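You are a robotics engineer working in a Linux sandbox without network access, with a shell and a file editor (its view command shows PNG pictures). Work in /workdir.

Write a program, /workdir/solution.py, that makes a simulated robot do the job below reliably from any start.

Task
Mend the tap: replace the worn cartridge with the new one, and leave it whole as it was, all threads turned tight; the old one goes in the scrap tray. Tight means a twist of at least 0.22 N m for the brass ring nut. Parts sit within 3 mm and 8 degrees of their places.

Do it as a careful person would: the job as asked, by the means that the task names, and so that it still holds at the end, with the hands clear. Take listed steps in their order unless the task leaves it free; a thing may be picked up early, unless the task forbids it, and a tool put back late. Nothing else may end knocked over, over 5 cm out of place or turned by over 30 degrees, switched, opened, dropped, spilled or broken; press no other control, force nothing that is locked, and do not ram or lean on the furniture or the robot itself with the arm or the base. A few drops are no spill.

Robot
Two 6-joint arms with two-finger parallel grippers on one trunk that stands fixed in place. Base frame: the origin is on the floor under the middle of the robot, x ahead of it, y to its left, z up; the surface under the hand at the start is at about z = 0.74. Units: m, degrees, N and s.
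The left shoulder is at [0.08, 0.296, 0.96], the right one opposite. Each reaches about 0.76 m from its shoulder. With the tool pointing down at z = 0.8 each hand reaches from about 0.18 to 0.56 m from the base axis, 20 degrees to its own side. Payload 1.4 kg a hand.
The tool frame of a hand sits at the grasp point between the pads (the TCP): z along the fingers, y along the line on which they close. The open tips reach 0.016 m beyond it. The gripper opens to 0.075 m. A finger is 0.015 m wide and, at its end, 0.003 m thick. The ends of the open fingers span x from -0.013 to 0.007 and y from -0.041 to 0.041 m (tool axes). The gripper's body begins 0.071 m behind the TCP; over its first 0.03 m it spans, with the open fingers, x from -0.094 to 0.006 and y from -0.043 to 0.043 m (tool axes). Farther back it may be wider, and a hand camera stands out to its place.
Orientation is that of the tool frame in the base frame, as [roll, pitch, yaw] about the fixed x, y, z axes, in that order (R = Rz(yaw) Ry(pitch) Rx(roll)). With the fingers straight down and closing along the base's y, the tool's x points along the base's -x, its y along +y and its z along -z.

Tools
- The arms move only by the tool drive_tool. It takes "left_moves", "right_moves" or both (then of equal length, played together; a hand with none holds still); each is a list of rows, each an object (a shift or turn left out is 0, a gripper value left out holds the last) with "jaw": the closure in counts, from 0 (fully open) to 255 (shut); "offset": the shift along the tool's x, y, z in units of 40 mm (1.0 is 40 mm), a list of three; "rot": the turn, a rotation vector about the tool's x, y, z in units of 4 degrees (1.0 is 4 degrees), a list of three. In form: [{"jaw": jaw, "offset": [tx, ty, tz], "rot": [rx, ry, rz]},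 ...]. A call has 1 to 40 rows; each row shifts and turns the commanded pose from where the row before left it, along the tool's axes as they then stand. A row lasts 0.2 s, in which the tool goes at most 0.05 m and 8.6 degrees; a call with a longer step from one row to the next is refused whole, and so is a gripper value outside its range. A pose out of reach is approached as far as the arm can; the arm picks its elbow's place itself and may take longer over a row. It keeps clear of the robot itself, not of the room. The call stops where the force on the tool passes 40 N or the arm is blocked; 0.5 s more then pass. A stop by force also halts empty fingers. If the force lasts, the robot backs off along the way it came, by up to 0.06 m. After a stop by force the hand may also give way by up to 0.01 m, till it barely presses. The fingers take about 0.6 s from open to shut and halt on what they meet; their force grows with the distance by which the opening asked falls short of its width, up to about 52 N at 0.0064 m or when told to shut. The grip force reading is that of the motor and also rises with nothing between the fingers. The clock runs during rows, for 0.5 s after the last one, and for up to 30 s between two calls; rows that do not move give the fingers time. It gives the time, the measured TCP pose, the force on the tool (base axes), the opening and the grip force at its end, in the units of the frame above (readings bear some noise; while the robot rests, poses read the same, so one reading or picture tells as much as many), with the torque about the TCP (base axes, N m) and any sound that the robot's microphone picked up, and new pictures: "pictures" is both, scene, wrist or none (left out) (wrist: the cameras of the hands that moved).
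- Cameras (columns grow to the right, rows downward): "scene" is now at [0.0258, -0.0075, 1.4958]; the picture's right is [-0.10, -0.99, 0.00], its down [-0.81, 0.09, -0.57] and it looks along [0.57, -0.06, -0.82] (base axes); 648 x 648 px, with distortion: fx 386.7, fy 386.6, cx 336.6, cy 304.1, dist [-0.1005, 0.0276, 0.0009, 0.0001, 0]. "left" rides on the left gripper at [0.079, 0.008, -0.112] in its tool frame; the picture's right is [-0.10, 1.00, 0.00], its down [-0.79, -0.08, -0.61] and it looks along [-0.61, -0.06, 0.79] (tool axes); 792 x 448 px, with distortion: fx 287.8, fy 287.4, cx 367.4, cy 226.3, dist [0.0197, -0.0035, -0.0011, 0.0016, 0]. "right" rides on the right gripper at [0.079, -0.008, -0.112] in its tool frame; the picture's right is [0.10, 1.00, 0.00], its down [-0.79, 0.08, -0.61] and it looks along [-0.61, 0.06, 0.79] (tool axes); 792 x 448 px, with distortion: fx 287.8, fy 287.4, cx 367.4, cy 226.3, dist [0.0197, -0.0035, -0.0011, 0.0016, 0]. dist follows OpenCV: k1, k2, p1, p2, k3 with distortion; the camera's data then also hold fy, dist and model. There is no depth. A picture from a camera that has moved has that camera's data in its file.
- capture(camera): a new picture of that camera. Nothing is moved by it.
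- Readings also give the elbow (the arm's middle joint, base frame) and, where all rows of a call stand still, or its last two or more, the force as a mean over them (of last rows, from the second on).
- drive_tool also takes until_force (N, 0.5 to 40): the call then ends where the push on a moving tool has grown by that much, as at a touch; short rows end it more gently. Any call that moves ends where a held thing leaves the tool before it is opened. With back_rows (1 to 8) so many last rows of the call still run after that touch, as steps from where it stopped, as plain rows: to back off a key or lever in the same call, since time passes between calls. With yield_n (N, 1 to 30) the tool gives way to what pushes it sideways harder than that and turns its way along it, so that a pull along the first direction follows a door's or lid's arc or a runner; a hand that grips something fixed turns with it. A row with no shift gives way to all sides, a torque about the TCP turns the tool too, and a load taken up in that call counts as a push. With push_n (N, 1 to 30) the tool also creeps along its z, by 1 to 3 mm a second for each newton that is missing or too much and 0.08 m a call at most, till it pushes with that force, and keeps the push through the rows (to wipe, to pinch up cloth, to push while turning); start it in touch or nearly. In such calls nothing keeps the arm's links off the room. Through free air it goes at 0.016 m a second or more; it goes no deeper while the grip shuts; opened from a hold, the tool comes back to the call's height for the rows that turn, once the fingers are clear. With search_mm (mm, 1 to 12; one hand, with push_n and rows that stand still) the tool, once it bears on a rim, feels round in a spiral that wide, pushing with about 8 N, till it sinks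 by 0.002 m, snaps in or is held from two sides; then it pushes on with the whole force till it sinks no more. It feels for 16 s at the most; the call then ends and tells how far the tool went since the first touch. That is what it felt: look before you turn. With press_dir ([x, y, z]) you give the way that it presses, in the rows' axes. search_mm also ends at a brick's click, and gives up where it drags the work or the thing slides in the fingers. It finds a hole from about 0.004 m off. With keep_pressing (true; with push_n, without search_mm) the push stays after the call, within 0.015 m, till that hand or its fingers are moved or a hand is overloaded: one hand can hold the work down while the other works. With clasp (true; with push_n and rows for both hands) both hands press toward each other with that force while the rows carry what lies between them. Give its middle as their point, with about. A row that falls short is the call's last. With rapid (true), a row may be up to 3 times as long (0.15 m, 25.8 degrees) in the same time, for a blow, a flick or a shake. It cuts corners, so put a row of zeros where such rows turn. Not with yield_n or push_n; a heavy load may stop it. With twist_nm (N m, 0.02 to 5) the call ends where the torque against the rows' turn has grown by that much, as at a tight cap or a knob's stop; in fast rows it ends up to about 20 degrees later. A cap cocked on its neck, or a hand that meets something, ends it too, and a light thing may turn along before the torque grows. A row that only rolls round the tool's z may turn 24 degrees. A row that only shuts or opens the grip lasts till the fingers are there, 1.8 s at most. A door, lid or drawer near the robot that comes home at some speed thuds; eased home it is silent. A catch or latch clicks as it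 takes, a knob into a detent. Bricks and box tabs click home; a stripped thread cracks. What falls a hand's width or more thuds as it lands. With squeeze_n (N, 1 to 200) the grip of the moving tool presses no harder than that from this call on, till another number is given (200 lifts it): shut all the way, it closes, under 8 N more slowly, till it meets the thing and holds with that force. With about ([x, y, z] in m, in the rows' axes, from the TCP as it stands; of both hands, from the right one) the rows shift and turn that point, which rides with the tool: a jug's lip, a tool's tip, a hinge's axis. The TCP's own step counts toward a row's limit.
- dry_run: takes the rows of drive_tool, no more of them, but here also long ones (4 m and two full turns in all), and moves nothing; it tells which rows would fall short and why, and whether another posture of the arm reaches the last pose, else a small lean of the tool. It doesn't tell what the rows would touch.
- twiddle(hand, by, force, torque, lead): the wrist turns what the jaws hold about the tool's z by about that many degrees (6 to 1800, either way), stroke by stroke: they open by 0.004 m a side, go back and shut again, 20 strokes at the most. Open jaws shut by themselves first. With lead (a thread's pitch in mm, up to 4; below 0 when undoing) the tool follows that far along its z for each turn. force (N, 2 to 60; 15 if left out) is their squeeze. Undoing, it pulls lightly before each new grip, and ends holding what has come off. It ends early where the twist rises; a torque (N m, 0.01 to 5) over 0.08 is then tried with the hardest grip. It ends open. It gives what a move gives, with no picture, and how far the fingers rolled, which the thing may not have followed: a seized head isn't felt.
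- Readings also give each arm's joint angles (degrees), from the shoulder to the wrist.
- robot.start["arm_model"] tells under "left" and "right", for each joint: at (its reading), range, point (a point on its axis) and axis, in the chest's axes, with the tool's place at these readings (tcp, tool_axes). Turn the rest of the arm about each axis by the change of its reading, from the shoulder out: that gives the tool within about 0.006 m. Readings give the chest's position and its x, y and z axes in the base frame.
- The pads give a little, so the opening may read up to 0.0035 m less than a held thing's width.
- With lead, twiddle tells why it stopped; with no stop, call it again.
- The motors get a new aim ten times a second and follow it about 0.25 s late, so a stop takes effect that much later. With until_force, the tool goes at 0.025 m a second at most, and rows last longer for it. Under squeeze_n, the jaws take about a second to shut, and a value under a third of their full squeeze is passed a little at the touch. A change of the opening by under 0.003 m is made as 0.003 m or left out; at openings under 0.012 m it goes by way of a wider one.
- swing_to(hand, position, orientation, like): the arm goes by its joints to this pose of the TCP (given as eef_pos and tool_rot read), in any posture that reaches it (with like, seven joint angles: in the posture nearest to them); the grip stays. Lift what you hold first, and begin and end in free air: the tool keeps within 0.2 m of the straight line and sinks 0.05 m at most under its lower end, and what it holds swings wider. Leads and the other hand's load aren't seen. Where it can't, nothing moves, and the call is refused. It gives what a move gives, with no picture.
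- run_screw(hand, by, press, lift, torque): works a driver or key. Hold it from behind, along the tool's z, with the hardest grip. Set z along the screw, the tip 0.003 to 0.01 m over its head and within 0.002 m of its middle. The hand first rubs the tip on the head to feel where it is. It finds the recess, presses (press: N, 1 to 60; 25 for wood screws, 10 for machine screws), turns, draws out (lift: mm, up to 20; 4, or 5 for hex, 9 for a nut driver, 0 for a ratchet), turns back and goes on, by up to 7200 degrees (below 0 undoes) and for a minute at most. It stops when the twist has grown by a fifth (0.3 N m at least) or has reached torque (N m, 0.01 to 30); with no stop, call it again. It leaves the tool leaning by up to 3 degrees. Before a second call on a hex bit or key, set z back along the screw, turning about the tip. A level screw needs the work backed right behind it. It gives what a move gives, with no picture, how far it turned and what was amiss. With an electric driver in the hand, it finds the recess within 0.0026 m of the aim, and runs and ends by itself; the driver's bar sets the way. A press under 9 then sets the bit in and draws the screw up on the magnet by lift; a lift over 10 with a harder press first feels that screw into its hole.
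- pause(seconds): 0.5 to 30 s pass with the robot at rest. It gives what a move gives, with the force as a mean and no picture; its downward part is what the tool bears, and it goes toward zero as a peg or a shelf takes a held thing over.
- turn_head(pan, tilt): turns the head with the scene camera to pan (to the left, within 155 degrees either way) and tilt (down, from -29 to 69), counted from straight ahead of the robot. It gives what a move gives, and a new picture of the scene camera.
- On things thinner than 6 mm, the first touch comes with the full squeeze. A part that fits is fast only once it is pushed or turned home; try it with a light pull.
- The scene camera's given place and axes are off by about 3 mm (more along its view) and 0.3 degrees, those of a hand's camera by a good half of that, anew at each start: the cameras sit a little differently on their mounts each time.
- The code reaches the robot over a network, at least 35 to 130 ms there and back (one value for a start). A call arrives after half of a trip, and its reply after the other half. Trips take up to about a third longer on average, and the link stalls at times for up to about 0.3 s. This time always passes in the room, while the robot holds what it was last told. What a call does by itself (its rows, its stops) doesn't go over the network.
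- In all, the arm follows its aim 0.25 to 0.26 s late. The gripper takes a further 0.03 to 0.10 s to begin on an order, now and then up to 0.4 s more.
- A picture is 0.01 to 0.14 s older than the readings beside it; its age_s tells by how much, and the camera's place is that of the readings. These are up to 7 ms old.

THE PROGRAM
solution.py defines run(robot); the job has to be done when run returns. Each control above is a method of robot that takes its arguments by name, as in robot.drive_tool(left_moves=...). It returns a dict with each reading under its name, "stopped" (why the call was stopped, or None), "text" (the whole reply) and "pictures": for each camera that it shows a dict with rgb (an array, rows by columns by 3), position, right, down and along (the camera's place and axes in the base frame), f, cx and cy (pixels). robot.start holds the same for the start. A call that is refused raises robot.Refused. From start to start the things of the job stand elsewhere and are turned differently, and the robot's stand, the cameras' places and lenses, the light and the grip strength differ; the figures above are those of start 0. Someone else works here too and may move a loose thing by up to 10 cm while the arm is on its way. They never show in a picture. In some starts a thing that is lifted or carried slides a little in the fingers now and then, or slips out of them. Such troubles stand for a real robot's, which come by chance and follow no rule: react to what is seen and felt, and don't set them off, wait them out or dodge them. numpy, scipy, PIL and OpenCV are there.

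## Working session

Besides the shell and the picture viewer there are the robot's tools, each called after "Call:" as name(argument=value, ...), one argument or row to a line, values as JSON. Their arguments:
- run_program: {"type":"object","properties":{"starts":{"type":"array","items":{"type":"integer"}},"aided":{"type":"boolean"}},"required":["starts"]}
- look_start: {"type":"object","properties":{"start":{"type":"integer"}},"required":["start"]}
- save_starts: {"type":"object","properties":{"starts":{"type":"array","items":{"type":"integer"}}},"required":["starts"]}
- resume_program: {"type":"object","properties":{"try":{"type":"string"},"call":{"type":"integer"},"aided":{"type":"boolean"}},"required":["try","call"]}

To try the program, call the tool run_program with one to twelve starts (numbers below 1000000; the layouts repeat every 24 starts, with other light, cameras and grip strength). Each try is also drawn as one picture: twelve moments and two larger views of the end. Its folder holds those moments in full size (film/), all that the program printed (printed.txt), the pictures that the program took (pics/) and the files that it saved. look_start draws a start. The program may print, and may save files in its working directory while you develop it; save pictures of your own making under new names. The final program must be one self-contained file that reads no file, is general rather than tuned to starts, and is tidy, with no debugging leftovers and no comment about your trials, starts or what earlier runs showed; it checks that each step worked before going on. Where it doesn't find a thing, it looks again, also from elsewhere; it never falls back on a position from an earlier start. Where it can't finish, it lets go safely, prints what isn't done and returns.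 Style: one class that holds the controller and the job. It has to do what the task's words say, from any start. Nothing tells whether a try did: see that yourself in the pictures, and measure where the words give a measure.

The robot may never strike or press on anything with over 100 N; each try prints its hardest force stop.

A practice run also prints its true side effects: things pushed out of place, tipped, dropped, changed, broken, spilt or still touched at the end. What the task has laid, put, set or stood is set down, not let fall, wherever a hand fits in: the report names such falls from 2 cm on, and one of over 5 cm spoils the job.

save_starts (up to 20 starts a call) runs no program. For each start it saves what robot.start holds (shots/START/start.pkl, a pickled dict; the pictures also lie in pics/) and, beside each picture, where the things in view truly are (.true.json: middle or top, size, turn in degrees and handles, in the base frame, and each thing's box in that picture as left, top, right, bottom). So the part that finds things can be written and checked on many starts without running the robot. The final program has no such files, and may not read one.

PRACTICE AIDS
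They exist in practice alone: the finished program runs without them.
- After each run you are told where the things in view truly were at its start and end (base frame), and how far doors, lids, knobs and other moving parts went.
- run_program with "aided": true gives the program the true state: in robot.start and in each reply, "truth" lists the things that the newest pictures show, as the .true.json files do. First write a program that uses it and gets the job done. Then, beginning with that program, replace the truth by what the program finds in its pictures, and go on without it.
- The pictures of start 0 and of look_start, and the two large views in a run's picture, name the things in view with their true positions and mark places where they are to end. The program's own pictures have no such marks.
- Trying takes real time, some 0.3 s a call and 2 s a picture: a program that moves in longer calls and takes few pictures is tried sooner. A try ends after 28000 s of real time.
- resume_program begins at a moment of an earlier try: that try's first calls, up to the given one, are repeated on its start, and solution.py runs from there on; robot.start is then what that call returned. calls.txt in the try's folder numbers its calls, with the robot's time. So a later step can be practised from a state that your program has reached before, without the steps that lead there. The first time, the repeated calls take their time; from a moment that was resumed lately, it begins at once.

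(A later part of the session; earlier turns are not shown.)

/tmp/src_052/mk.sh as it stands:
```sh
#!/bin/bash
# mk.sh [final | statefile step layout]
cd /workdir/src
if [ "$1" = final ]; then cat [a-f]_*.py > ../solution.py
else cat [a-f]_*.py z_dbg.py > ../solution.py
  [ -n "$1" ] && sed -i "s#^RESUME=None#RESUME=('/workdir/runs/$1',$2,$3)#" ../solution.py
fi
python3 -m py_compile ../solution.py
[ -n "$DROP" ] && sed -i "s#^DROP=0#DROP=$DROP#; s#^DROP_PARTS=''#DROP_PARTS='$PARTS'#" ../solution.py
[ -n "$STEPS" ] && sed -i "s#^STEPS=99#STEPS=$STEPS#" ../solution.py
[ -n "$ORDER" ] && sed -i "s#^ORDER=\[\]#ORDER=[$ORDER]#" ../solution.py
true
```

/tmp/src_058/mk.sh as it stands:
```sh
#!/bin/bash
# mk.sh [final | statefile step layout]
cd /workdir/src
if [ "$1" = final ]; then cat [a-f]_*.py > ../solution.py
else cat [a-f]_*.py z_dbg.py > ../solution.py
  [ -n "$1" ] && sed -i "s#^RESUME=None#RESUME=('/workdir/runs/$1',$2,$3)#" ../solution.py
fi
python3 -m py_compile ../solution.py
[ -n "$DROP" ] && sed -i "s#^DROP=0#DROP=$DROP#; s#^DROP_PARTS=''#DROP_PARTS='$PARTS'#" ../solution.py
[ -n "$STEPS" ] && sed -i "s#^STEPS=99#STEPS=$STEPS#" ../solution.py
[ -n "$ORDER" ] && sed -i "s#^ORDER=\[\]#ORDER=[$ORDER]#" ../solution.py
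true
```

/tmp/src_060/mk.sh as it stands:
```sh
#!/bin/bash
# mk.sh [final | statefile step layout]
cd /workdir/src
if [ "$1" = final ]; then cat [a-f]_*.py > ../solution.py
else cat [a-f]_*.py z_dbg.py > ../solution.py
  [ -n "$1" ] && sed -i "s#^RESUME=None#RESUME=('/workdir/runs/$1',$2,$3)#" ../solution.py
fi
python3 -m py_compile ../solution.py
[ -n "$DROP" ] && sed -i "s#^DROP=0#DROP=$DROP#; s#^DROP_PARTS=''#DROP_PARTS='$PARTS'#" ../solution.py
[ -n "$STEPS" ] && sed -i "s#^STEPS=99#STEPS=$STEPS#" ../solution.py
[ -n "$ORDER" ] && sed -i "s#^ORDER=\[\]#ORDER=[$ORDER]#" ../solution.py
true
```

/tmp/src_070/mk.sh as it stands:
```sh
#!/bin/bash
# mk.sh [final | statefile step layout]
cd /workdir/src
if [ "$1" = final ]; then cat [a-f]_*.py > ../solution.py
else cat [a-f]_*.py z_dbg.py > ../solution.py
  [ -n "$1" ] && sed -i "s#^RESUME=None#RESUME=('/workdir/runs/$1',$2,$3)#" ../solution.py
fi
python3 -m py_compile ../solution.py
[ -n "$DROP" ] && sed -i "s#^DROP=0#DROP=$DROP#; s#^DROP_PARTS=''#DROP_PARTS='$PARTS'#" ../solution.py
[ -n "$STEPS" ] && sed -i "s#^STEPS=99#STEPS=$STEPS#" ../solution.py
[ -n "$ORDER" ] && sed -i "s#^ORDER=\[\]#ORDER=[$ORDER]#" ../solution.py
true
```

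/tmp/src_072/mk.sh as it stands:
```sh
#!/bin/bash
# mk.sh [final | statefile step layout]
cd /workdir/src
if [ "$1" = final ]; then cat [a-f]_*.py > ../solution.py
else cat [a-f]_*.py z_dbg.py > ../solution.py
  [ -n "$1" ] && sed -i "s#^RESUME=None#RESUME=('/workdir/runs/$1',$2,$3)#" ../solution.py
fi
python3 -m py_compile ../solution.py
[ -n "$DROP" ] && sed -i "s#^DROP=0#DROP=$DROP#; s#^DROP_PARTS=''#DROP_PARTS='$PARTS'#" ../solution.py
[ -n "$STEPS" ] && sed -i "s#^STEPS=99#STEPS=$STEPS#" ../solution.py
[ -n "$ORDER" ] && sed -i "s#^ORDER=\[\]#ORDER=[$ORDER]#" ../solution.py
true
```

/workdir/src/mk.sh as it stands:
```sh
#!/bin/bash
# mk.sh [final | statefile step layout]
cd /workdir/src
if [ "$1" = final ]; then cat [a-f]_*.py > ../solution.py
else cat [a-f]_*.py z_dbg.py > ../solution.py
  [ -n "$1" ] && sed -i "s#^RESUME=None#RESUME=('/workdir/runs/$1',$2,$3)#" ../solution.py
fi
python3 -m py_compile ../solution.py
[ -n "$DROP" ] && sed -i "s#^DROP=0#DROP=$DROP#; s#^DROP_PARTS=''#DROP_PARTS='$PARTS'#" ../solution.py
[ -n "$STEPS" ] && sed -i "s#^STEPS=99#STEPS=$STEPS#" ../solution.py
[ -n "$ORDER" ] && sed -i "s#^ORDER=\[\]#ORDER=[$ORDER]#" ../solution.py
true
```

```bash
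cd /workdir; cat src/e_look.py
```

```text
    # ------------------------------------------------------------ looking

    def snap(self, arm):
        """A view from the arm's camera, without the hand itself."""
        picture = self.robot.capture(camera=arm.name)["pictures"][arm.name]
        place, axes = camera_of(picture)
        R = axes @ arm.mount[1].T
        self.track(arm, place - R @ arm.mount[0], R)
        view = make_view(picture, *self.camera(arm))
        p, R = self.tool(arm)
        for points in hand_solids(arm.opening):
            blank(view, p + points @ R.T)
        return view

    def sway(self, arm, p):
        """How a thing at p seems to move in the arm's pictures, per unit of each of the arm's errors."""
        place, axes = self.camera(arm)
        columns = []
        for step in np.diag(ERROR_SPREAD * 1e-3):
            there, turned = self.camera(arm, arm.errors + step)
            back = axes @ turned.T
            columns.append(difference(place + back @ (p - there), back, p, np.eye(3)) / step.sum())
        return np.transpose(columns)

    def learn(self, arm, view, sway, spread, result):
        """Kalman update of the arm's errors from a fit whose prior covariance was spread."""
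        gain = arm.doubt @ sway.T @ np.linalg.inv(spread)
        arm.errors = arm.errors + gain @ result.x
        arm.doubt = arm.doubt - gain @ (spread - result.doubt) @ gain.T
        view.p, view.R = self.camera(arm)

    def sight_tap(self, arm, view):
        """Correct what is known of the arm by the tap's plate, which never moves; tells if it showed."""
        tap = self.tap
        p, R = tap.p, spin(Z, tap.yaw)
        doubt = arm.doubt
        for _ in range(1 if arm.calibrated else 2):
            arm.doubt, sway = doubt, self.sway(arm, p)
            spread = sway @ doubt @ sway.T + model_error(view, tap, p)
            pixels = 3 * np.sqrt(spread[X, X] + spread[Y, Y]) * view.focal[0] / length(p - view.p)
            yaws = [0] if arm.calibrated else np.arange(-12, 13, 4)
            start = difference(*match(view, tap.shape, p, R, yaws, pixels + 6), p, R)
            result = fit(view, tap.shape, p, R, spread, start, reaches_for(pixels / 2))
            hits, share = (20, 0.3) if arm.calibrated else (35, 0.5)
            if result.hits < hits or result.share < share or result.x @ np.linalg.solve(spread, result.x) > 60:
                return False
            self.learn(arm, view, sway, spread, result)
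        arm.calibrated = True
        return True

    def blank_tap(self, view, margin):
        """Leave the tap's body and spout out of a view."""
        blank(view, self.tap.p + boxes(self.tap)[1], margin)
        for stretch in tubes(self.tap.p + SPOUT @ spin(Z, self.tap.yaw).T, SPOUT_RADIUS):
            blank(view, stretch, margin)

    def fit_thing(self, view, item, p, yaws, arm, least_share):
        """Fit a thing that stands about a place, turned by about one of these yaws, to a view."""
        free = np.diag([0.02, 0.02, 0, 0, 0, 10]) ** 2
        size = item.radius * view.focal[0] / length(p - view.p)
        p, R = match(view, item.shape, p, np.eye(3), yaws, 0.6 * size + 2)
        sway = self.sway(arm, p) if arm else None
        spread = free + model_error(view, item, p) + (sway @ arm.doubt @ sway.T if arm else 1e-8 * np.eye(6))
        result = fit(view, item.shape, p, R, spread, reaches=reaches_for(size / 6))
        key = find_key(view, p + result.x[:3]) if item.keyed else None
        if key is not None:
            R = spin(Z, key)
            result = fit(view, item.shape, p, R, spread, np.r_[result.x[:3], 0, 0, 0], (3, 2, 2))
        p, R = nudged(p, R, free @ np.linalg.solve(spread, result.x))
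        found = result.share > least_share and result.hits >= size / 3 + 5
        return Record(score=found * result.share ** 2 * np.sqrt(result.hits), p=p, lesson=(sway, spread, result),
                      yaw=None if item.keyed and key is None else bearing(R[:, X]))

    def sight_thing(self, view, item, near, radius, arm=None):
        """Find a thing, and note its pose; tells if it showed.

        It is looked for within a radius of a place or, with no radius, about its noted pose.
        It may be on the plate or in the tray and, once it has been lost, in any of its stances.
        """
        if arm:
            self.blank_tap(view, margin=2)
        bases = [base for base in (self.tap, self.tray) if base is not item and base.p is not None]
        least_share = 0.55 if arm and radius else 0.35
        fits = []
        for stance in item.stances if item.once_lost and radius else [{}]:
            model = Record(**{**vars(item), **stance})
            places = [near, *patches(view, model, near, radius, bases)] if radius else [near]
            yaws = np.arange(0, model.period or 1, 10) if radius else [item.yaw]
            fits += [(self.fit_thing(view, model, p, yaws, arm, least_share), stance) for p in places]
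        for found, stance in fits:
            if arm and item.sign and stance:
                upright = item.sign(view, item, found.p)
                if (not item.lying if upright is None else upright) == bool(stance["lying"]):
                    found.score *= 0.3
        best, stance = max(fits, key=lambda entry: entry[0].score)
        if not best.score:
            return False
        vars(item).update(stance, p=best.p)
        if best.yaw is None:
            self.guess_key(view)
        else:
            item.yaw = best.yaw
        if arm:
            self.learn(arm, view, *best.lesson)
        return True

    def guess_key(self, view):
        """Where the new cartridge's key doesn't show, it must point away from the views that missed it."""
        self.key_missed = self.key_missed[-2:] + [bearing(view.p - self.new.p)]
        if abs(wrap(self.new.yaw - self.key_missed[-1])) < 60:
            self.new.yaw = HEADINGS[np.argmax(abs(wrap(HEADINGS - self.key_missed)).min(1)), 0]

    def sight_held(self, arm, view):
        """Measure how the held part sits in the fingers, starting from how it was taken; tells if it showed."""
        part = arm.part
        place, axes = self.tool(arm)
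        p, R = place + axes @ arm.taken[0], axes @ arm.taken[1]
        frame = np.kron(np.eye(2), axes)
        spread = frame @ np.diag([3 * MM, 1 * MM, 3 * MM, 0.3, 0.7, 3.0]) ** 2 @ frame.T
        start = difference(*self.held_pose(arm), p, R)
        results = [fit(view, part.shape, p, R, spread, start - np.r_[slid * UP, 0, 0, 0], reaches_for(8))
                   for slid in (0, 7 * MM)]
        result = results[int(results[1].share > results[0].share + 0.1)]
        found = result.share > 0.35 and result.hits >= 15
        if found:
            p, R = nudged(p, R, result.x)
            arm.hold = axes.T @ (p - place), axes.T @ R
        p, R = self.held_pose(arm)
        if part.keyed:
            key = find_key(view, p, R)
            found = found and key is not None and abs(wrap(key)) < 15
        for box in boxes(part):
            blank(view, p + box @ R.T)
        return found

    def height_over_seat(self, part, least_share=0.2):
        """How far a part on the tap stands above its seat; infinite if it doesn't show there."""
        view = self.snap(self.main)
        self.sight_tap(self.main, view)
        if part is self.new or part is self.worn:
            view.floor = TABLE + part.rim
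        p, yaw = self.seat(part)
        spread = np.diag([0.3 * MM, 0.3 * MM, 20 * MM, 0.2, 0.2, 4]) ** 2
        results = [fit(view, part.shape, p, spin(Z, yaw), spread, np.r_[height * UP, 0, 0, 0], reaches_for(8))
                   for height in np.arange(0, part.rim - part.seat + 3 * MM, 5 * MM)]
        results = [result for result in results if result.share > least_share and result.x[Z] > -8 * MM]
        return max(results, key=lambda result: result.share).x[Z] if results else np.inf

    def sight_cocked(self, dome):
        """Find the dome where it hangs cocked on the cartridge's stem, and note the way it leans as its yaw."""
        view = self.snap(self.main)
        spread = np.diag([3 * MM, 3 * MM, 0.5 * MM, 6, 6, 1]) ** 2
        poses = [(self.tap.p + 97 * MM * UP, spin(Z, lean) @ spin(Y, 30)) for lean in range(0, 360, 30)]
        fits = [(fit(view, dome.cocked, *pose, spread, reaches=reaches_for(12)), pose) for pose in poses]
        best, pose = max(fits, key=lambda entry: entry[0].share)
        if best.share < 0.3:
            return False
        p, R = nudged(*pose, best.x)
        dome.p, dome.yaw, dome.where = p + R @ (dome.crown / 2 * UP) - dome.grip * UP, bearing(R @ UP), "tap"
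        return True

    def look(self, arm):
        """Take a picture near the tap; tells if the held part showed or, with an empty hand, the plate."""
        view = self.snap(arm)
        held = arm.part and self.sight_held(arm, view)
        plate = self.sight_tap(arm, view)
        return held if arm.part else plate

    def go_to_see(self, arm, target, distance, turn=0.0):
        """Bring a place into the clear part of the arm's picture, the hand turned so far on the wrist."""
        distances = distance + np.arange(0, 0.21, 0.04)[:, None, None]
        R = pointing(HEADINGS, TILTS)
        p = target - apply(R, arm.mount[0] + distances[..., None] * (spin(Y, -19) @ UP))
        q = self.joints(arm, p, R)
        room = self.clearance(self.hand_points(arm, OPEN), p, R)
        costs = (5 * distances + 0.02 * abs(TILTS) + 0.02 * abs(wrap(HEADINGS - q[..., 0] - turn))
                 + IMPOSSIBLE * ((slack(q) < 1) | (room < 0.045)))
        if costs.min() > IMPOSSIBLE:
            return False
        self.travel(arm, q[np.unravel_index(np.argmin(costs), costs.shape)])
        return True

    def calibrate(self, arm, views):
        """Learn the arm's errors from so many views of the tap's plate."""
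        for turn in (0, -55, 55, -25, 25):
            if views and self.go_to_see(arm, self.tap.p, 0.32, turn):
                views -= self.sight_tap(arm, self.snap(arm))
        return views == 0

    # ------------------------------------------------------------ the survey

    def scene_views(self):
        """Views of the head camera with the arms out of the way, from one head pose after another."""
        self.withdraw()
        pan = self.robot.start["head pan, tilt"][0]
        for turn, tilt in ((0, 54), (-35, 50), (35, 50), (-70, 45), (70, 45), (0, 68), (0, 35)):
            reply = self.robot.turn_head(pan=float(np.clip(pan + turn, -150, 150)), tilt=tilt)
            yield make_view(reply["pictures"]["scene"])

    def sight_spout(self, view):
        """The plate looks alike from both ends; the spout, a bar with table beside it, tells its front."""
        lines = np.linspace(*SPOUT[:2], 20)[8:] + np.array([(0, 0, 0), (0, 0.03, 0), (0, -0.03, 0)])[:, None]
        shown = []
        for turn in (0, 180):
            bare = sample(tone(view, "table"), project(view, self.tap.p + lines @ spin(Z, self.tap.yaw + turn).T))
            shown.append(np.mean((1 - bare[0]) * bare[1:].max(0)))
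        self.tap.yaw += 180 * np.argmax(shown)
        return max(shown) > min(shown) + 0.3

    def survey(self):
        """Find the tap, the tray and the new cartridge, and map the table.

        What the head doesn't see may be hidden by the tap, and is left for the hand to find.
        """
        missing = [self.tap, self.tray, self.new]
        mapped = None
        for view in self.scene_views():
            for item in list(missing):
                found = self.sight_thing(view, item, *WORKSPACE)
                if found and (item is not self.tap or self.sight_spout(view)):
                    missing = [other for other in missing if other is not item]
                    mapped = view if item is self.tap else mapped
            if not missing:
                break
        if mapped is None:
            raise RuntimeError("the tap is nowhere to be seen")
        for item in missing:
            item.p, item.where = self.tap.p, "lost"
        for part in (self.lever, self.dome, self.nut, self.worn):
            self.note_seated(part)
        self.tap.shape.append(solid(tubes(SPOUT, SPOUT_RADIUS + 2 * MM)[0] / MM, layer=2))
        self.map_table(mapped)
        self.main = min(self.arms, key=lambda arm: length((self.tap.p - arm.base)[:2]))

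    def blank_known(self, view, sought=None):
        """Leave the arms and the known things, but for a sought one, out of a view of the head."""
        self.blank_tap(view, margin=8)
        for item in self.things():
            for box in boxes(item) if item is not sought else ():
                blank(view, item.p + box @ spin(Z, item.yaw).T, margin=6)
        for arm in self.arms:
            for link in arm_solids(arm.base, arm.motor):
                blank(view, link)

    def strays(self, view, item):
        """Places where the head sees something of a thing's tone on what was bare table, the likeliest first."""
        self.blank_known(view, item)
        pixels = project(view, self.grid)
        covered, alike = (sample(tone(view, name), pixels) for name in ("not table", item.shape[0].tone))
        labels, _ = ndimage.label(ndimage.binary_opening(self.bare & (covered > 0.5)))
        sizes = np.bincount(labels.ravel(), alike.ravel() * (labels.ravel() > 0))
        return [self.grid[labels == label].mean(0) for label in np.argsort(-sizes)[:3] if sizes[label] > 6]

    def map_table(self, view):
        """Note the free spots on the table, and as clutter whatever else stands on it."""
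        grid = table_grid(self.tap.p, 0.8, CELL)
        pixels = project(view, grid)
        bare = ndimage.binary_closing(sample(tone(view, "table"), pixels) > 0.5, iterations=2)
        labels, _ = ndimage.label(bare)
        bare = labels == np.argmax(np.bincount(labels[bare]))
        self.spots = grid[::3, ::3][ndimage.distance_transform_edt(bare)[::3, ::3] * CELL > 0.05]
        self.blank_known(view)
        edge = cv2.convexHull(np.argwhere(bare)[:, ::-1].astype(np.int32))
        top = ndimage.binary_erosion(cv2.fillConvexPoly(np.zeros(bare.shape, np.uint8), edge, 1), iterations=3)
        labels, count = ndimage.label(ndimage.binary_opening(top & ~bare & (sample(view.open, pixels) > 0)))
        self.grid, self.bare = grid, top & ~ndimage.binary_dilation(labels, iterations=3)
        if count:
            # A thing can be no taller than the stretch of table that it hides allows.
            near, far, _, _ = ndimage.extrema(length((grid - view.p)[..., :2]), labels, np.arange(count + 1))
            heights = 1.3 * (view.p[Z] - TABLE) * (1 - near / far)
            aside, nearest = ndimage.distance_transform_edt(labels == 0, CELL, return_indices=True)
            self.clutter = Record(corner=grid[0, 0], aside=aside, top=heights[labels[tuple(nearest)]])
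```

```bash
cd /workdir; src/mk.sh final; awk 'length>120' solution.py | wc -l; grep -n "open(\|pickle\|truth\|imwrite\|DROP\|RESUME" solution.py; wc -l solution.py; python3 -m pyflakes solution.py 2>/dev/null | head; cp solution.py /tmp/final_074.py; rm -rf /tmp/src_074; cp -r src /tmp/src_074
```

```text
0
1855 solution.py
```

Call:
run_program(
  starts=[152,153,154,155,156,157,158,159,160,161,162,163],
)

```text
start 152: the program ran to its end; ended at 599 s after 451 calls; force stops 0; side effects: none; picture: runs/074_start152/film.png
truly, at the start (base frame, m): new cartridge middle [0.605, -0.048, 0.773], turned -107.0 degrees; chrome dome middle [0.49, 0.25, 0.832], turned -90.0 degrees; tap lever middle [0.49, 0.218, 0.871], turned -90.0 degrees; scrap tray top [0.604, -0.241, 0.744], turned -59.0 degrees; 60 mm tile wedge middle [0.305, -0.36, 0.746], turned -99.0 degrees; scrap tray middle [0.604, -0.241, 0.755], turned -59.0 degrees
truly, at the end (base frame, m): new cartridge middle [0.488, 0.25, 0.838], turned -90.0 degrees; brass ring nut middle [0.49, 0.25, 0.83], turned -47.0 degrees; chrome dome middle [0.49, 0.25, 0.832], turned -61.0 degrees; tap lever middle [0.49, 0.218, 0.871], turned -90.0 degrees; worn cartridge middle [0.594, -0.221, 0.777], turned 138.0 degrees; scrap tray top [0.604, -0.241, 0.744], turned -59.0 degrees; 60 mm tile wedge middle [0.305, -0.36, 0.746], turned -99.0 degrees
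The tap is mended.

start 153: the program ran to its end; ended at 618 s after 425 calls; force stops 0; side effects: none; picture: runs/074_start153/film.png
truly, at the start (base frame, m): new cartridge middle [0.476, -0.414, 0.773], turned 31.0 degrees; chrome dome middle [0.523, -0.24, 0.832], turned -135.0 degrees; tap lever middle [0.5, -0.263, 0.871], turned -135.0 degrees; worn cartridge middle [0.522, -0.24, 0.838], turned -135.0 degrees; scrap tray top [0.373, -0.356, 0.744], turned 150.0 degrees; scrap tray middle [0.373, -0.356, 0.755], turned 150.0 degrees; leaflet middle [0.601, -0.613, 0.873], turned -148.0 degrees
truly, at the end (base frame, m): new cartridge middle [0.522, -0.239, 0.838], turned -137.0 degrees; chrome dome middle [0.523, -0.24, 0.832], turned 140.0 degrees; tap lever middle [0.5, -0.263, 0.871], turned -135.0 degrees; worn cartridge middle [0.351, -0.343, 0.777], turned -155.0 degrees; scrap tray top [0.373, -0.356, 0.744], turned 150.0 degrees; 60 mm tile wedge middle [-0.039, -0.541, 0.746], turned -144.0 degrees
The tap is mended.

start 154: the program ran to its end; ended at 608 s after 419 calls; force stops 0; side effects: none; picture: runs/074_start154/film.png
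truly, at the start (base frame, m): new cartridge middle [0.474, -0.022, 0.773], turned -94.0 degrees; chrome dome middle [0.49, 0.25, 0.832], turned -90.0 degrees; tap lever middle [0.49, 0.218, 0.871], turned -90.0 degrees; scrap tray top [0.629, -0.278, 0.744], turned -78.0 degrees; 60 mm tile wedge middle [0.305, -0.36, 0.746], turned -99.0 degrees; scrap tray middle [0.629, -0.278, 0.755], turned -78.0 degrees
truly, at the end (base frame, m): new cartridge middle [0.489, 0.249, 0.838], turned -90.0 degrees; brass ring nut middle [0.49, 0.25, 0.83], turned -40.0 degrees; chrome dome middle [0.49, 0.25, 0.832], turned -3.0 degrees; tap lever middle [0.49, 0.218, 0.871], turned -91.0 degrees; worn cartridge middle [0.632, -0.278, 0.777], turned 150.0 degrees; scrap tray top [0.629, -0.278, 0.744], turned -78.0 degrees; 60 mm tile wedge middle [0.305, -0.36, 0.746], turned -99.0 degrees
The tap is mended.

start 155: the program ran to its end; ended at 554 s after 416 calls; force stops 0; side effects: none; picture: runs/074_start155/film.png
truly, at the start (base frame, m): new cartridge middle [0.517, -0.02, 0.773], turned 38.0 degrees; chrome dome middle [0.49, 0.35, 0.832], turned -90.0 degrees; tap lever middle [0.49, 0.318, 0.871], turned -90.0 degrees; scrap tray top [0.324, 0.037, 0.744], turned -103.0 degrees; 60 mm tile wedge middle [0.305, -0.26, 0.746], turned -99.0 degrees; scrap tray middle [0.324, 0.037, 0.755], turned -103.0 degrees
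truly, at the end (base frame, m): new cartridge middle [0.488, 0.35, 0.838], turned -90.0 degrees; brass ring nut middle [0.49, 0.35, 0.83], turned -37.0 degrees; chrome dome middle [0.49, 0.35, 0.832], turned -113.0 degrees; tap lever middle [0.491, 0.318, 0.871], turned -88.0 degrees; worn cartridge middle [0.324, 0.038, 0.777], turned -140.0 degrees; scrap tray top [0.324, 0.037, 0.744], turned -103.0 degrees
Setback while fitting the ring nut: the ring nut slipped out of the fingers
The tap is mended.

start 156: the program ran to its end; ended at 640 s after 492 calls; force stops 0; side effects: none; picture: runs/074_start156/film.png
truly, at the start (base frame, m): new cartridge middle [0.488, 0.003, 0.773], turned -64.0 degrees; chrome dome middle [0.49, 0.3, 0.832], turned -90.0 degrees; tap lever middle [0.49, 0.268, 0.871], turned -90.0 degrees; scrap tray top [0.534, -0.126, 0.744], turned 87.0 degrees; 60 mm tile wedge middle [0.305, -0.31, 0.746], turned -99.0 degrees; scrap tray middle [0.534, -0.126, 0.755], turned 87.0 degrees
truly, at the end (base frame, m): new cartridge middle [0.489, 0.3, 0.838], turned -90.0 degrees; chrome dome middle [0.49, 0.3, 0.832], turned -111.0 degrees; tap lever middle [0.49, 0.268, 0.871], turned -90.0 degrees; worn cartridge middle [0.55, -0.118, 0.777], turned -112.0 degrees; scrap tray top [0.534, -0.126, 0.744], turned 87.0 degrees; 60 mm tile wedge middle [0.305, -0.31, 0.746], turned -99.0 degrees
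The tap is mended.

start 157: the program ran to its end; ended at 565 s after 415 calls; force stops 0; side effects: none; picture: runs/074_start157/film.png
truly, at the start (base frame, m): new cartridge middle [0.477, 0.08, 0.773], turned 104.0 degrees; chrome dome middle [0.49, 0.35, 0.832], turned -90.0 degrees; tap lever middle [0.49, 0.318, 0.871], turned -90.0 degrees; scrap tray top [0.583, -0.059, 0.744], turned -81.0 degrees; 60 mm tile wedge middle [0.305, -0.26, 0.746], turned -99.0 degrees; scrap tray middle [0.583, -0.059, 0.755], turned -81.0 degrees
truly, at the end (base frame, m): new cartridge middle [0.488, 0.35, 0.838], turned -91.0 degrees; brass ring nut middle [0.49, 0.35, 0.83], turned -33.0 degrees; chrome dome middle [0.49, 0.35, 0.832], turned -113.0 degrees; tap lever middle [0.49, 0.318, 0.871], turned -89.0 degrees; worn cartridge middle [0.593, -0.079, 0.777], turned 150.0 degrees; scrap tray top [0.583, -0.059, 0.744], turned -81.0 degrees
The tap is mended.

start 158: the program ran to its end; ended at 699 s after 519 calls; force stops 0; side effects: none; picture: runs/074_start158/film.png
truly, at the start (base frame, m): new cartridge middle [0.542, -0.054, 0.773], turned 64.0 degrees; chrome dome middle [0.49, 0.2, 0.832], turned -90.0 degrees; tap lever middle [0.49, 0.168, 0.871], turned -90.0 degrees; scrap tray top [0.603, -0.209, 0.744], turned -4.0 degrees; 60 mm tile wedge middle [0.305, -0.41, 0.746], turned -99.0 degrees; scrap tray middle [0.603, -0.209, 0.755], turned -4.0 degrees
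truly, at the end (base frame, m): new cartridge middle [0.488, 0.199, 0.838], turned -90.0 degrees; brass ring nut middle [0.49, 0.2, 0.83], turned -27.0 degrees; chrome dome middle [0.49, 0.2, 0.832], turned -80.0 degrees; tap lever middle [0.49, 0.168, 0.871], turned -90.0 degrees; worn cartridge middle [0.584, -0.204, 0.777], turned 170.0 degrees; scrap tray top [0.603, -0.209, 0.744], turned -4.0 degrees; 60 mm tile wedge middle [0.305, -0.41, 0.746], turned -99.0 degrees
Setback while fitting the ring nut: the ring nut slipped out of the fingers
The tap is mended.

start 159: the program ran to its end; ended at 591 s after 437 calls; force stops 0; side effects: none; picture: runs/074_start159/film.png
truly, at the start (base frame, m): new cartridge middle [0.386, 0.489, 0.773], turned 79.0 degrees; chrome dome middle [0.276, 0.559, 0.832], turned -45.0 degrees; tap lever middle [0.299, 0.536, 0.871], turned -45.0 degrees; scrap tray top [0.58, 0.129, 0.744], turned -53.0 degrees; 60 mm tile wedge middle [0.576, -0.004, 0.746], turned -54.0 degrees
truly, at the end (base frame, m): new cartridge middle [0.275, 0.557, 0.838], turned -45.0 degrees; chrome dome middle [0.276, 0.559, 0.832], turned -67.0 degrees; tap lever middle [0.299, 0.536, 0.871], turned -45.0 degrees; worn cartridge middle [0.579, 0.128, 0.777], turned -116.0 degrees; scrap tray top [0.58, 0.13, 0.744], turned -53.0 degrees
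The tap is mended.

start 160: the program ran to its end; ended at 617 s after 465 calls; force stops 0; side effects: none; picture: runs/074_start160/film.png
truly, at the start (base frame, m): new cartridge middle [0.475, -0.171, 0.773], turned -64.0 degrees; chrome dome middle [0.49, 0.25, 0.832], turned -90.0 degrees; tap lever middle [0.49, 0.218, 0.871], turned -90.0 degrees; scrap tray top [0.442, -0.299, 0.744], turned -80.0 degrees; scrap tray middle [0.442, -0.299, 0.755], turned -80.0 degrees; 60 mm tile wedge middle [0.305, -0.36, 0.746], turned -99.0 degrees
truly, at the end (base frame, m): new cartridge middle [0.488, 0.249, 0.838], turned -90.0 degrees; brass ring nut middle [0.49, 0.25, 0.83], turned -47.0 degrees; chrome dome middle [0.49, 0.25, 0.832], turned -70.0 degrees; tap lever middle [0.49, 0.218, 0.871], turned -90.0 degrees; worn cartridge middle [0.443, -0.295, 0.777], turned 160.0 degrees; scrap tray top [0.442, -0.299, 0.744], turned -80.0 degrees; 60 mm tile wedge middle [0.305, -0.36, 0.746], turned -99.0 degrees
The tap is mended.

start 161: the program ran to its end; ended at 663 s after 502 calls; force stops 0; side effects: none; picture: runs/074_start161/film.png
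truly, at the start (base frame, m): new cartridge middle [0.459, 0.117, 0.773], turned 130.0 degrees; chrome dome middle [0.49, 0.25, 0.832], turned -90.0 degrees; tap lever middle [0.49, 0.218, 0.871], turned -90.0 degrees; scrap tray top [0.577, -0.311, 0.744], turned -61.0 degrees; 60 mm tile wedge middle [0.305, -0.36, 0.746], turned -99.0 degrees; scrap tray middle [0.577, -0.311, 0.755], turned -61.0 degrees
truly, at the end (base frame, m): new cartridge middle [0.488, 0.25, 0.838], turned -90.0 degrees; chrome dome middle [0.49, 0.25, 0.832], turned -78.0 degrees; tap lever middle [0.49, 0.218, 0.871], turned -90.0 degrees; worn cartridge middle [0.577, -0.309, 0.777], turned 58.0 degrees; scrap tray top [0.577, -0.311, 0.744], turned -61.0 degrees; 60 mm tile wedge middle [0.305, -0.36, 0.746], turned -99.0 degrees
The tap is mended.

start 162: the program ran to its end; ended at 542 s after 384 calls; force stops 0; side effects: none; picture: runs/074_start162/film.png
truly, at the start (base frame, m): new cartridge middle [0.539, 0.038, 0.773], turned 75.0 degrees; chrome dome middle [0.49, 0.35, 0.832], turned -90.0 degrees; tap lever middle [0.49, 0.318, 0.871], turned -90.0 degrees; scrap tray top [0.378, -0.091, 0.744], turned -92.0 degrees; 60 mm tile wedge middle [0.305, -0.26, 0.746], turned -99.0 degrees; scrap tray middle [0.378, -0.091, 0.755], turned -92.0 degrees
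truly, at the end (base frame, m): new cartridge middle [0.489, 0.35, 0.838], turned -89.0 degrees; brass ring nut middle [0.49, 0.35, 0.83], turned -37.0 degrees; chrome dome middle [0.49, 0.35, 0.832], turned -113.0 degrees; tap lever middle [0.49, 0.318, 0.871], turned -90.0 degrees; worn cartridge middle [0.378, -0.091, 0.777], turned -70.0 degrees; scrap tray top [0.378, -0.091, 0.744], turned -92.0 degrees
The tap is mended.

start 163: the program ran to its end; ended at 628 s after 463 calls; force stops 0; side effects: none; picture: runs/074_start163/film.png
truly, at the start (base frame, m): new cartridge middle [0.542, 0.05, 0.773], turned 124.0 degrees; chrome dome middle [0.49, 0.25, 0.832], turned -90.0 degrees; tap lever middle [0.49, 0.218, 0.871], turned -90.0 degrees; scrap tray top [0.609, -0.251, 0.744], turned -106.0 degrees; 60 mm tile wedge middle [0.305, -0.36, 0.746], turned -99.0 degrees; scrap tray middle [0.609, -0.251, 0.755], turned -106.0 degrees
truly, at the end (base frame, m): new cartridge middle [0.488, 0.25, 0.838], turned -90.0 degrees; brass ring nut middle [0.49, 0.25, 0.83], turned -32.0 degrees; chrome dome middle [0.49, 0.25, 0.832], turned -67.0 degrees; tap lever middle [0.49, 0.218, 0.871], turned -90.0 degrees; worn cartridge middle [0.612, -0.251, 0.777], turned -180.0 degrees; scrap tray top [0.609, -0.251, 0.744], turned -106.0 degrees; 60 mm tile wedge middle [0.305, -0.36, 0.746], turned -99.0 degrees
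The tap is mended.
```

View /workdir/runs/074_start156/film.png

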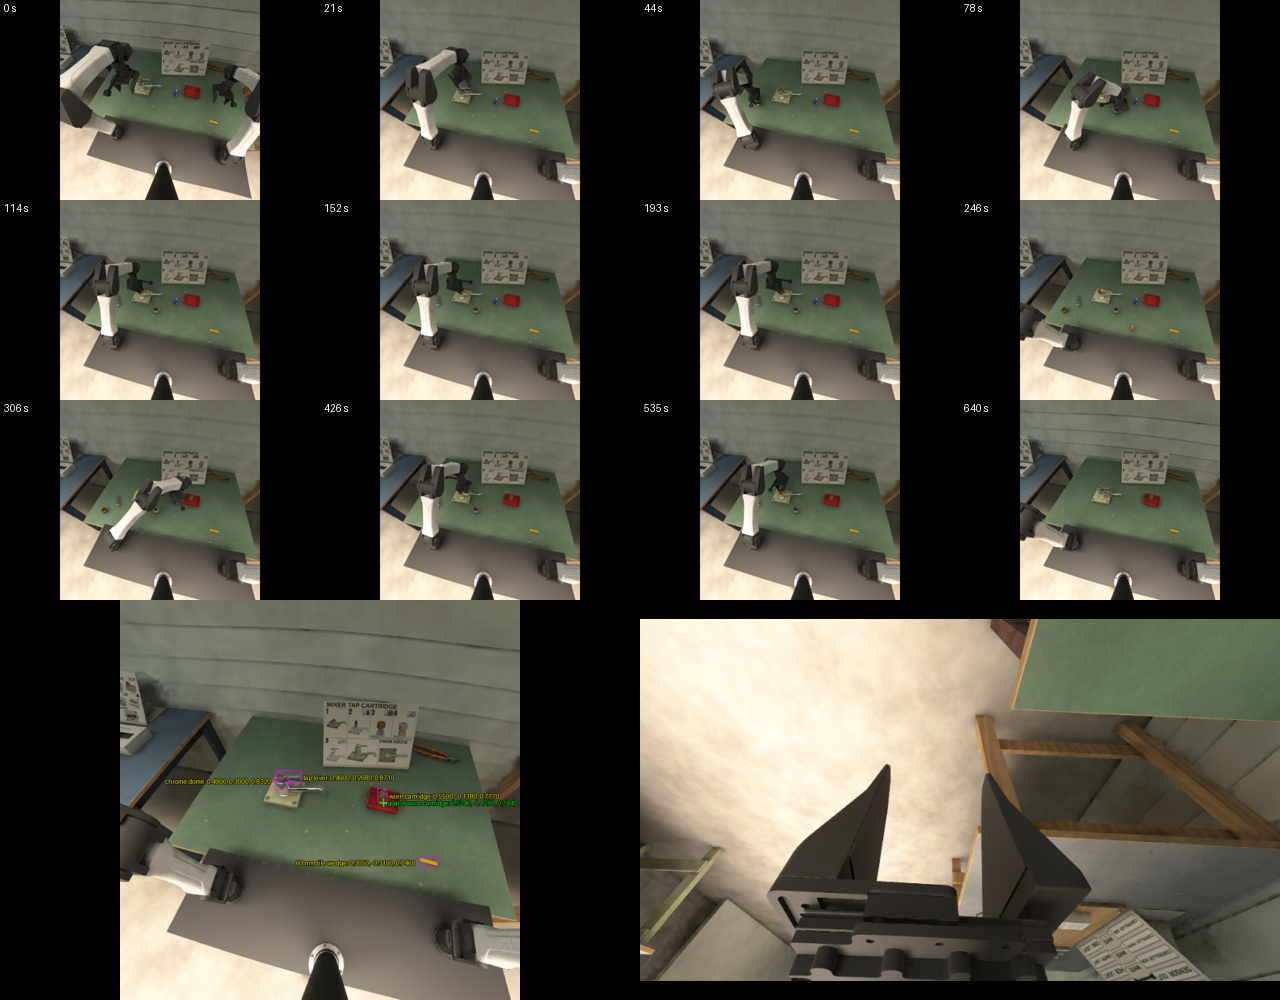

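```bash
cd /workdir; ls runs/074_start156 runs/074_start156/film; tail -5 runs/074_start156/calls.txt | cut -c1-250; for s in 152 153 154 155 156 157 158 159 160 161 162 163; do echo == $s; cat runs/074_start$s/printed.txt; done
```

```text
runs/074_start156:
calls.txt
film
film.png
pics
printed.txt
solution.py

runs/074_start156/film:
00_0s.png
01_21s.png
02_44s.png
03_78s.png
04_114s.png
05_152s.png
06_193s.png
07_246s.png
08_306s.png
09_426s.png
10_535s.png
11_640s.png
488 630.8 s drive_tool
489 631.8 s drive_tool
490 632.8 s drive_tool
491 633.9 s drive_tool
492 640.3 s drive_tool
== 152
The tap is mended.
== 153
The tap is mended.
== 154
The tap is mended.
== 155
Setback while fitting the ring nut: the ring nut slipped out of the fingers
The tap is mended.
== 156
The tap is mended.
== 157
The tap is mended.
== 158
Setback while fitting the ring nut: the ring nut slipped out of the fingers
The tap is mended.
== 159
The tap is mended.
== 160
The tap is mended.
== 161
The tap is mended.
== 162
The tap is mended.
== 163
The tap is mended.
```

Call:
run_program(
  starts=[164,165,166,167,168,169,170,171,172,173,174,175],
)

```text
start 164: the program ran to its end; ended at 567 s after 414 calls; force stops 0; side effects: none; picture: runs/075_start164/film.png
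truly, at the start (base frame, m): new cartridge middle [0.545, -0.018, 0.773], turned 57.0 degrees; chrome dome middle [0.49, 0.2, 0.832], turned -90.0 degrees; tap lever middle [0.49, 0.168, 0.871], turned -90.0 degrees; scrap tray top [0.301, 0.016, 0.744], turned -97.0 degrees; 60 mm tile wedge middle [0.305, -0.41, 0.746], turned -99.0 degrees; scrap tray middle [0.301, 0.016, 0.755], turned -97.0 degrees
truly, at the end (base frame, m): new cartridge middle [0.488, 0.2, 0.838], turned -91.0 degrees; brass ring nut middle [0.49, 0.2, 0.83], turned 30.0 degrees; chrome dome middle [0.49, 0.2, 0.832], turned -69.0 degrees; tap lever middle [0.49, 0.168, 0.871], turned -91.0 degrees; worn cartridge middle [0.3, 0.016, 0.777], turned -130.0 degrees; scrap tray top [0.301, 0.016, 0.744], turned -97.0 degrees; 60 mm tile wedge middle [0.305, -0.41, 0.746], turned -99.0 degrees
The tap is mended.

start 165: the program ran to its end; ended at 596 s after 418 calls; force stops 0; side effects: none; picture: runs/075_start165/film.png
truly, at the start (base frame, m): new cartridge middle [0.487, 0.017, 0.773], turned -98.0 degrees; chrome dome middle [0.49, 0.25, 0.832], turned -90.0 degrees; tap lever middle [0.49, 0.218, 0.871], turned -90.0 degrees; scrap tray top [0.396, -0.169, 0.744], turned -13.0 degrees; 60 mm tile wedge middle [0.305, -0.36, 0.746], turned -99.0 degrees; scrap tray middle [0.396, -0.169, 0.755], turned -13.0 degrees
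truly, at the end (base frame, m): new cartridge middle [0.489, 0.249, 0.838], turned -90.0 degrees; brass ring nut middle [0.49, 0.25, 0.83], turned -31.0 degrees; chrome dome middle [0.49, 0.25, 0.832], turned -58.0 degrees; tap lever middle [0.49, 0.218, 0.871], turned -90.0 degrees; worn cartridge middle [0.395, -0.169, 0.777], turned 169.0 degrees; scrap tray top [0.396, -0.169, 0.744], turned -13.0 degrees; 60 mm tile wedge middle [0.305, -0.36, 0.746], turned -99.0 degrees
The tap is mended.

start 166: the program ran to its end; ended at 735 s after 541 calls; force stops 0; side effects: none; picture: runs/075_start166/film.png
truly, at the start (base frame, m): new cartridge middle [0.492, 0.086, 0.773], turned 7.0 degrees; chrome dome middle [0.54, 0.25, 0.832], turned -90.0 degrees; tap lever middle [0.54, 0.218, 0.871], turned -90.0 degrees; scrap tray top [0.436, -0.231, 0.744], turned -83.0 degrees; scrap tray middle [0.436, -0.231, 0.755], turned -83.0 degrees; 60 mm tile wedge middle [0.355, -0.36, 0.746], turned -99.0 degrees
truly, at the end (base frame, m): new cartridge middle [0.538, 0.25, 0.838], turned -90.0 degrees; brass ring nut middle [0.54, 0.25, 0.83], turned -25.0 degrees; chrome dome middle [0.54, 0.25, 0.832], turned 40.0 degrees; tap lever middle [0.54, 0.218, 0.871], turned -89.0 degrees; worn cartridge middle [0.439, -0.231, 0.777], turned 141.0 degrees; scrap tray top [0.436, -0.231, 0.744], turned -83.0 degrees
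The tap is mended.

start 167: the program ran to its end; ended at 613 s after 455 calls; force stops 0; side effects: none; picture: runs/075_start167/film.png
truly, at the start (base frame, m): new cartridge middle [0.432, -0.103, 0.773], turned 17.0 degrees; chrome dome middle [0.49, 0.25, 0.832], turned -90.0 degrees; tap lever middle [0.49, 0.218, 0.871], turned -90.0 degrees; scrap tray top [0.57, -0.168, 0.744], turned 61.0 degrees; 60 mm tile wedge middle [0.305, -0.36, 0.746], turned -99.0 degrees; scrap tray middle [0.57, -0.168, 0.755], turned 61.0 degrees
truly, at the end (base frame, m): new cartridge middle [0.488, 0.25, 0.838], turned -90.0 degrees; chrome dome middle [0.49, 0.25, 0.832], turned -32.0 degrees; tap lever middle [0.49, 0.218, 0.871], turned -90.0 degrees; worn cartridge middle [0.565, -0.189, 0.777], turned -80.0 degrees; scrap tray top [0.57, -0.168, 0.744], turned 61.0 degrees; 60 mm tile wedge middle [0.305, -0.36, 0.746], turned -99.0 degrees
The tap is mended.

start 168: the program ran to its end; ended at 611 s after 452 calls; force stops 0; side effects: none; picture: runs/075_start168/film.png
truly, at the start (base frame, m): new cartridge middle [0.59, 0.044, 0.773], turned 65.0 degrees; chrome dome middle [0.49, 0.2, 0.832], turned -90.0 degrees; tap lever middle [0.49, 0.168, 0.871], turned -90.0 degrees; scrap tray top [0.5, -0.272, 0.744], turned -105.0 degrees; scrap tray middle [0.5, -0.272, 0.755], turned -105.0 degrees; 60 mm tile wedge middle [0.305, -0.41, 0.746], turned -99.0 degrees
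truly, at the end (base frame, m): new cartridge middle [0.488, 0.2, 0.838], turned -90.0 degrees; brass ring nut middle [0.49, 0.2, 0.83], turned -47.0 degrees; chrome dome middle [0.49, 0.2, 0.832], turned -71.0 degrees; tap lever middle [0.49, 0.168, 0.871], turned -90.0 degrees; worn cartridge middle [0.5, -0.272, 0.777], turned 150.0 degrees; scrap tray top [0.5, -0.272, 0.744], turned -105.0 degrees; 60 mm tile wedge middle [0.305, -0.41, 0.746], turned -99.0 degrees
The tap is mended.

start 169: the program ran to its end; ended at 570 s after 408 calls; force stops 0; side effects: none; picture: runs/075_start169/film.png
truly, at the start (base frame, m): new cartridge middle [0.37, -0.139, 0.773], turned -38.0 degrees; chrome dome middle [0.49, 0.2, 0.832], turned -90.0 degrees; tap lever middle [0.49, 0.168, 0.871], turned -90.0 degrees; scrap tray top [0.553, -0.171, 0.744], turned -129.0 degrees; 60 mm tile wedge middle [0.305, -0.41, 0.746], turned -99.0 degrees; scrap tray middle [0.553, -0.171, 0.755], turned -129.0 degrees
truly, at the end (base frame, m): new cartridge middle [0.488, 0.2, 0.838], turned -91.0 degrees; brass ring nut middle [0.49, 0.2, 0.83], turned -48.0 degrees; chrome dome middle [0.49, 0.2, 0.832], turned -71.0 degrees; tap lever middle [0.49, 0.168, 0.871], turned -90.0 degrees; worn cartridge middle [0.553, -0.172, 0.777], turned -110.0 degrees; scrap tray top [0.553, -0.171, 0.744], turned -129.0 degrees; 60 mm tile wedge middle [0.305, -0.41, 0.746], turned -99.0 degrees
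The tap is mended.

start 170: the program ran to its end; ended at 613 s after 449 calls; force stops 0; side effects: none; picture: runs/075_start170/film.png
truly, at the start (base frame, m): new cartridge middle [0.45, -0.106, 0.773], turned -122.0 degrees; chrome dome middle [0.54, 0.3, 0.832], turned -90.0 degrees; tap lever middle [0.54, 0.268, 0.871], turned -90.0 degrees; scrap tray top [0.492, -0.274, 0.744], turned -99.0 degrees; 60 mm tile wedge middle [0.355, -0.31, 0.746], turned -99.0 degrees; scrap tray middle [0.492, -0.274, 0.755], turned -99.0 degrees
truly, at the end (base frame, m): new cartridge middle [0.538, 0.3, 0.838], turned -90.0 degrees; chrome dome middle [0.54, 0.3, 0.832], turned -96.0 degrees; tap lever middle [0.54, 0.268, 0.871], turned -91.0 degrees; worn cartridge middle [0.495, -0.272, 0.777], turned 159.0 degrees; scrap tray top [0.492, -0.274, 0.744], turned -99.0 degrees
Setback while fitting the ring nut: the ring nut is no longer where it was
The tap is mended.

start 171: the program ran to its end; ended at 668 s after 474 calls; force stops 0; side effects: none; picture: runs/075_start171/film.png
truly, at the start (base frame, m): new cartridge middle [0.574, -0.128, 0.773], turned 159.0 degrees; chrome dome middle [0.49, 0.25, 0.832], turned -90.0 degrees; tap lever middle [0.49, 0.217, 0.871], turned -90.0 degrees; scrap tray top [0.412, -0.284, 0.744], turned -91.0 degrees; scrap tray middle [0.412, -0.284, 0.755], turned -91.0 degrees; 60 mm tile wedge middle [0.305, -0.36, 0.746], turned -99.0 degrees
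truly, at the end (base frame, m): new cartridge middle [0.488, 0.25, 0.838], turned -90.0 degrees; brass ring nut middle [0.49, 0.25, 0.83], turned -25.0 degrees; chrome dome middle [0.49, 0.25, 0.832], turned -71.0 degrees; tap lever middle [0.49, 0.217, 0.871], turned -90.0 degrees; worn cartridge middle [0.41, -0.284, 0.777], turned -138.0 degrees; scrap tray top [0.412, -0.284, 0.744], turned -91.0 degrees; 60 mm tile wedge middle [0.305, -0.36, 0.746], turned -99.0 degrees
Setback while scrapping the worn cartridge: the worn cartridge is no longer where it was
The tap is mended.

start 172: the program ran to its end; ended at 580 s after 442 calls; force stops 0; side effects: none; picture: runs/075_start172/film.png
truly, at the start (base frame, m): new cartridge middle [0.472, -0.116, 0.773], turned 128.0 degrees; chrome dome middle [0.49, 0.3, 0.832], turned -90.0 degrees; tap lever middle [0.49, 0.268, 0.871], turned -90.0 degrees; scrap tray top [0.455, 0.033, 0.744], turned -86.0 degrees; 60 mm tile wedge middle [0.305, -0.31, 0.746], turned -99.0 degrees; scrap tray middle [0.455, 0.033, 0.755], turned -86.0 degrees
truly, at the end (base frame, m): new cartridge middle [0.489, 0.299, 0.838], turned -90.0 degrees; brass ring nut middle [0.49, 0.3, 0.83], turned -38.0 degrees; chrome dome middle [0.49, 0.3, 0.832], turned -61.0 degrees; tap lever middle [0.49, 0.267, 0.871], turned -90.0 degrees; worn cartridge middle [0.454, 0.035, 0.777], turned -140.0 degrees; scrap tray top [0.455, 0.033, 0.744], turned -86.0 degrees; 60 mm tile wedge middle [0.305, -0.31, 0.746], turned -99.0 degrees
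The tap is mended.

start 173: the program ran to its end; ended at 636 s after 457 calls; force stops 0; side effects: none; picture: runs/075_start173/film.png
truly, at the start (base frame, m): new cartridge middle [0.607, 0.148, 0.773], turned 115.0 degrees; chrome dome middle [0.49, 0.25, 0.832], turned -90.0 degrees; tap lever middle [0.49, 0.218, 0.871], turned -90.0 degrees; scrap tray top [0.56, -0.244, 0.744], turned -123.0 degrees; 60 mm tile wedge middle [0.305, -0.36, 0.746], turned -99.0 degrees; scrap tray middle [0.56, -0.244, 0.755], turned -123.0 degrees
truly, at the end (base frame, m): new cartridge middle [0.488, 0.25, 0.838], turned -90.0 degrees; brass ring nut middle [0.49, 0.25, 0.83], turned -28.0 degrees; chrome dome middle [0.49, 0.25, 0.832], turned -79.0 degrees; tap lever middle [0.49, 0.218, 0.871], turned -90.0 degrees; worn cartridge middle [0.564, -0.24, 0.777], turned -161.0 degrees; scrap tray top [0.56, -0.244, 0.744], turned -123.0 degrees; 60 mm tile wedge middle [0.305, -0.36, 0.746], turned -99.0 degrees
Setback while scrapping the worn cartridge: the worn cartridge is no longer where it was
The tap is mended.

start 174: the program ran to its end; ended at 611 s after 432 calls; force stops 0; side effects: none; picture: runs/075_start174/film.png
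truly, at the start (base frame, m): new cartridge middle [0.337, 0.238, 0.773], turned -105.0 degrees; chrome dome middle [0.49, 0.3, 0.832], turned -90.0 degrees; tap lever middle [0.49, 0.268, 0.871], turned -90.0 degrees; scrap tray top [0.438, -0.14, 0.744], turned -68.0 degrees; 60 mm tile wedge middle [0.305, -0.31, 0.746], turned -99.0 degrees; scrap tray middle [0.438, -0.14, 0.755], turned -68.0 degrees
truly, at the end (base frame, m): new cartridge middle [0.488, 0.301, 0.838], turned -90.0 degrees; chrome dome middle [0.49, 0.3, 0.832], turned -126.0 degrees; tap lever middle [0.49, 0.268, 0.871], turned -90.0 degrees; worn cartridge middle [0.441, -0.138, 0.777], turned 179.0 degrees; scrap tray top [0.438, -0.14, 0.744], turned -68.0 degrees; 60 mm tile wedge middle [0.305, -0.31, 0.746], turned -99.0 degrees
The tap is mended.

start 175: the program ran to its end; ended at 671 s after 503 calls; force stops 0; side effects: none; picture: runs/075_start175/film.png
truly, at the start (base frame, m): new cartridge middle [0.529, 0.197, 0.773], turned 127.0 degrees; chrome dome middle [0.49, 0.35, 0.832], turned -90.0 degrees; tap lever middle [0.49, 0.318, 0.871], turned -90.0 degrees; scrap tray top [0.445, -0.191, 0.744], turned -54.0 degrees; 60 mm tile wedge middle [0.305, -0.26, 0.746], turned -99.0 degrees; scrap tray middle [0.445, -0.191, 0.755], turned -54.0 degrees
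truly, at the end (base frame, m): new cartridge middle [0.488, 0.35, 0.838], turned -90.0 degrees; brass ring nut middle [0.49, 0.35, 0.83], turned -59.0 degrees; chrome dome middle [0.49, 0.35, 0.832], turned -113.0 degrees; tap lever middle [0.49, 0.318, 0.871], turned -90.0 degrees; worn cartridge middle [0.444, -0.189, 0.777], turned -161.0 degrees; scrap tray top [0.445, -0.191, 0.744], turned -54.0 degrees
Setback while scrapping the worn cartridge: the worn cartridge slipped out of the fingers
Setback while fitting the new cartridge: the new cartridge slipped out of the fingers
The tap is mended.
```

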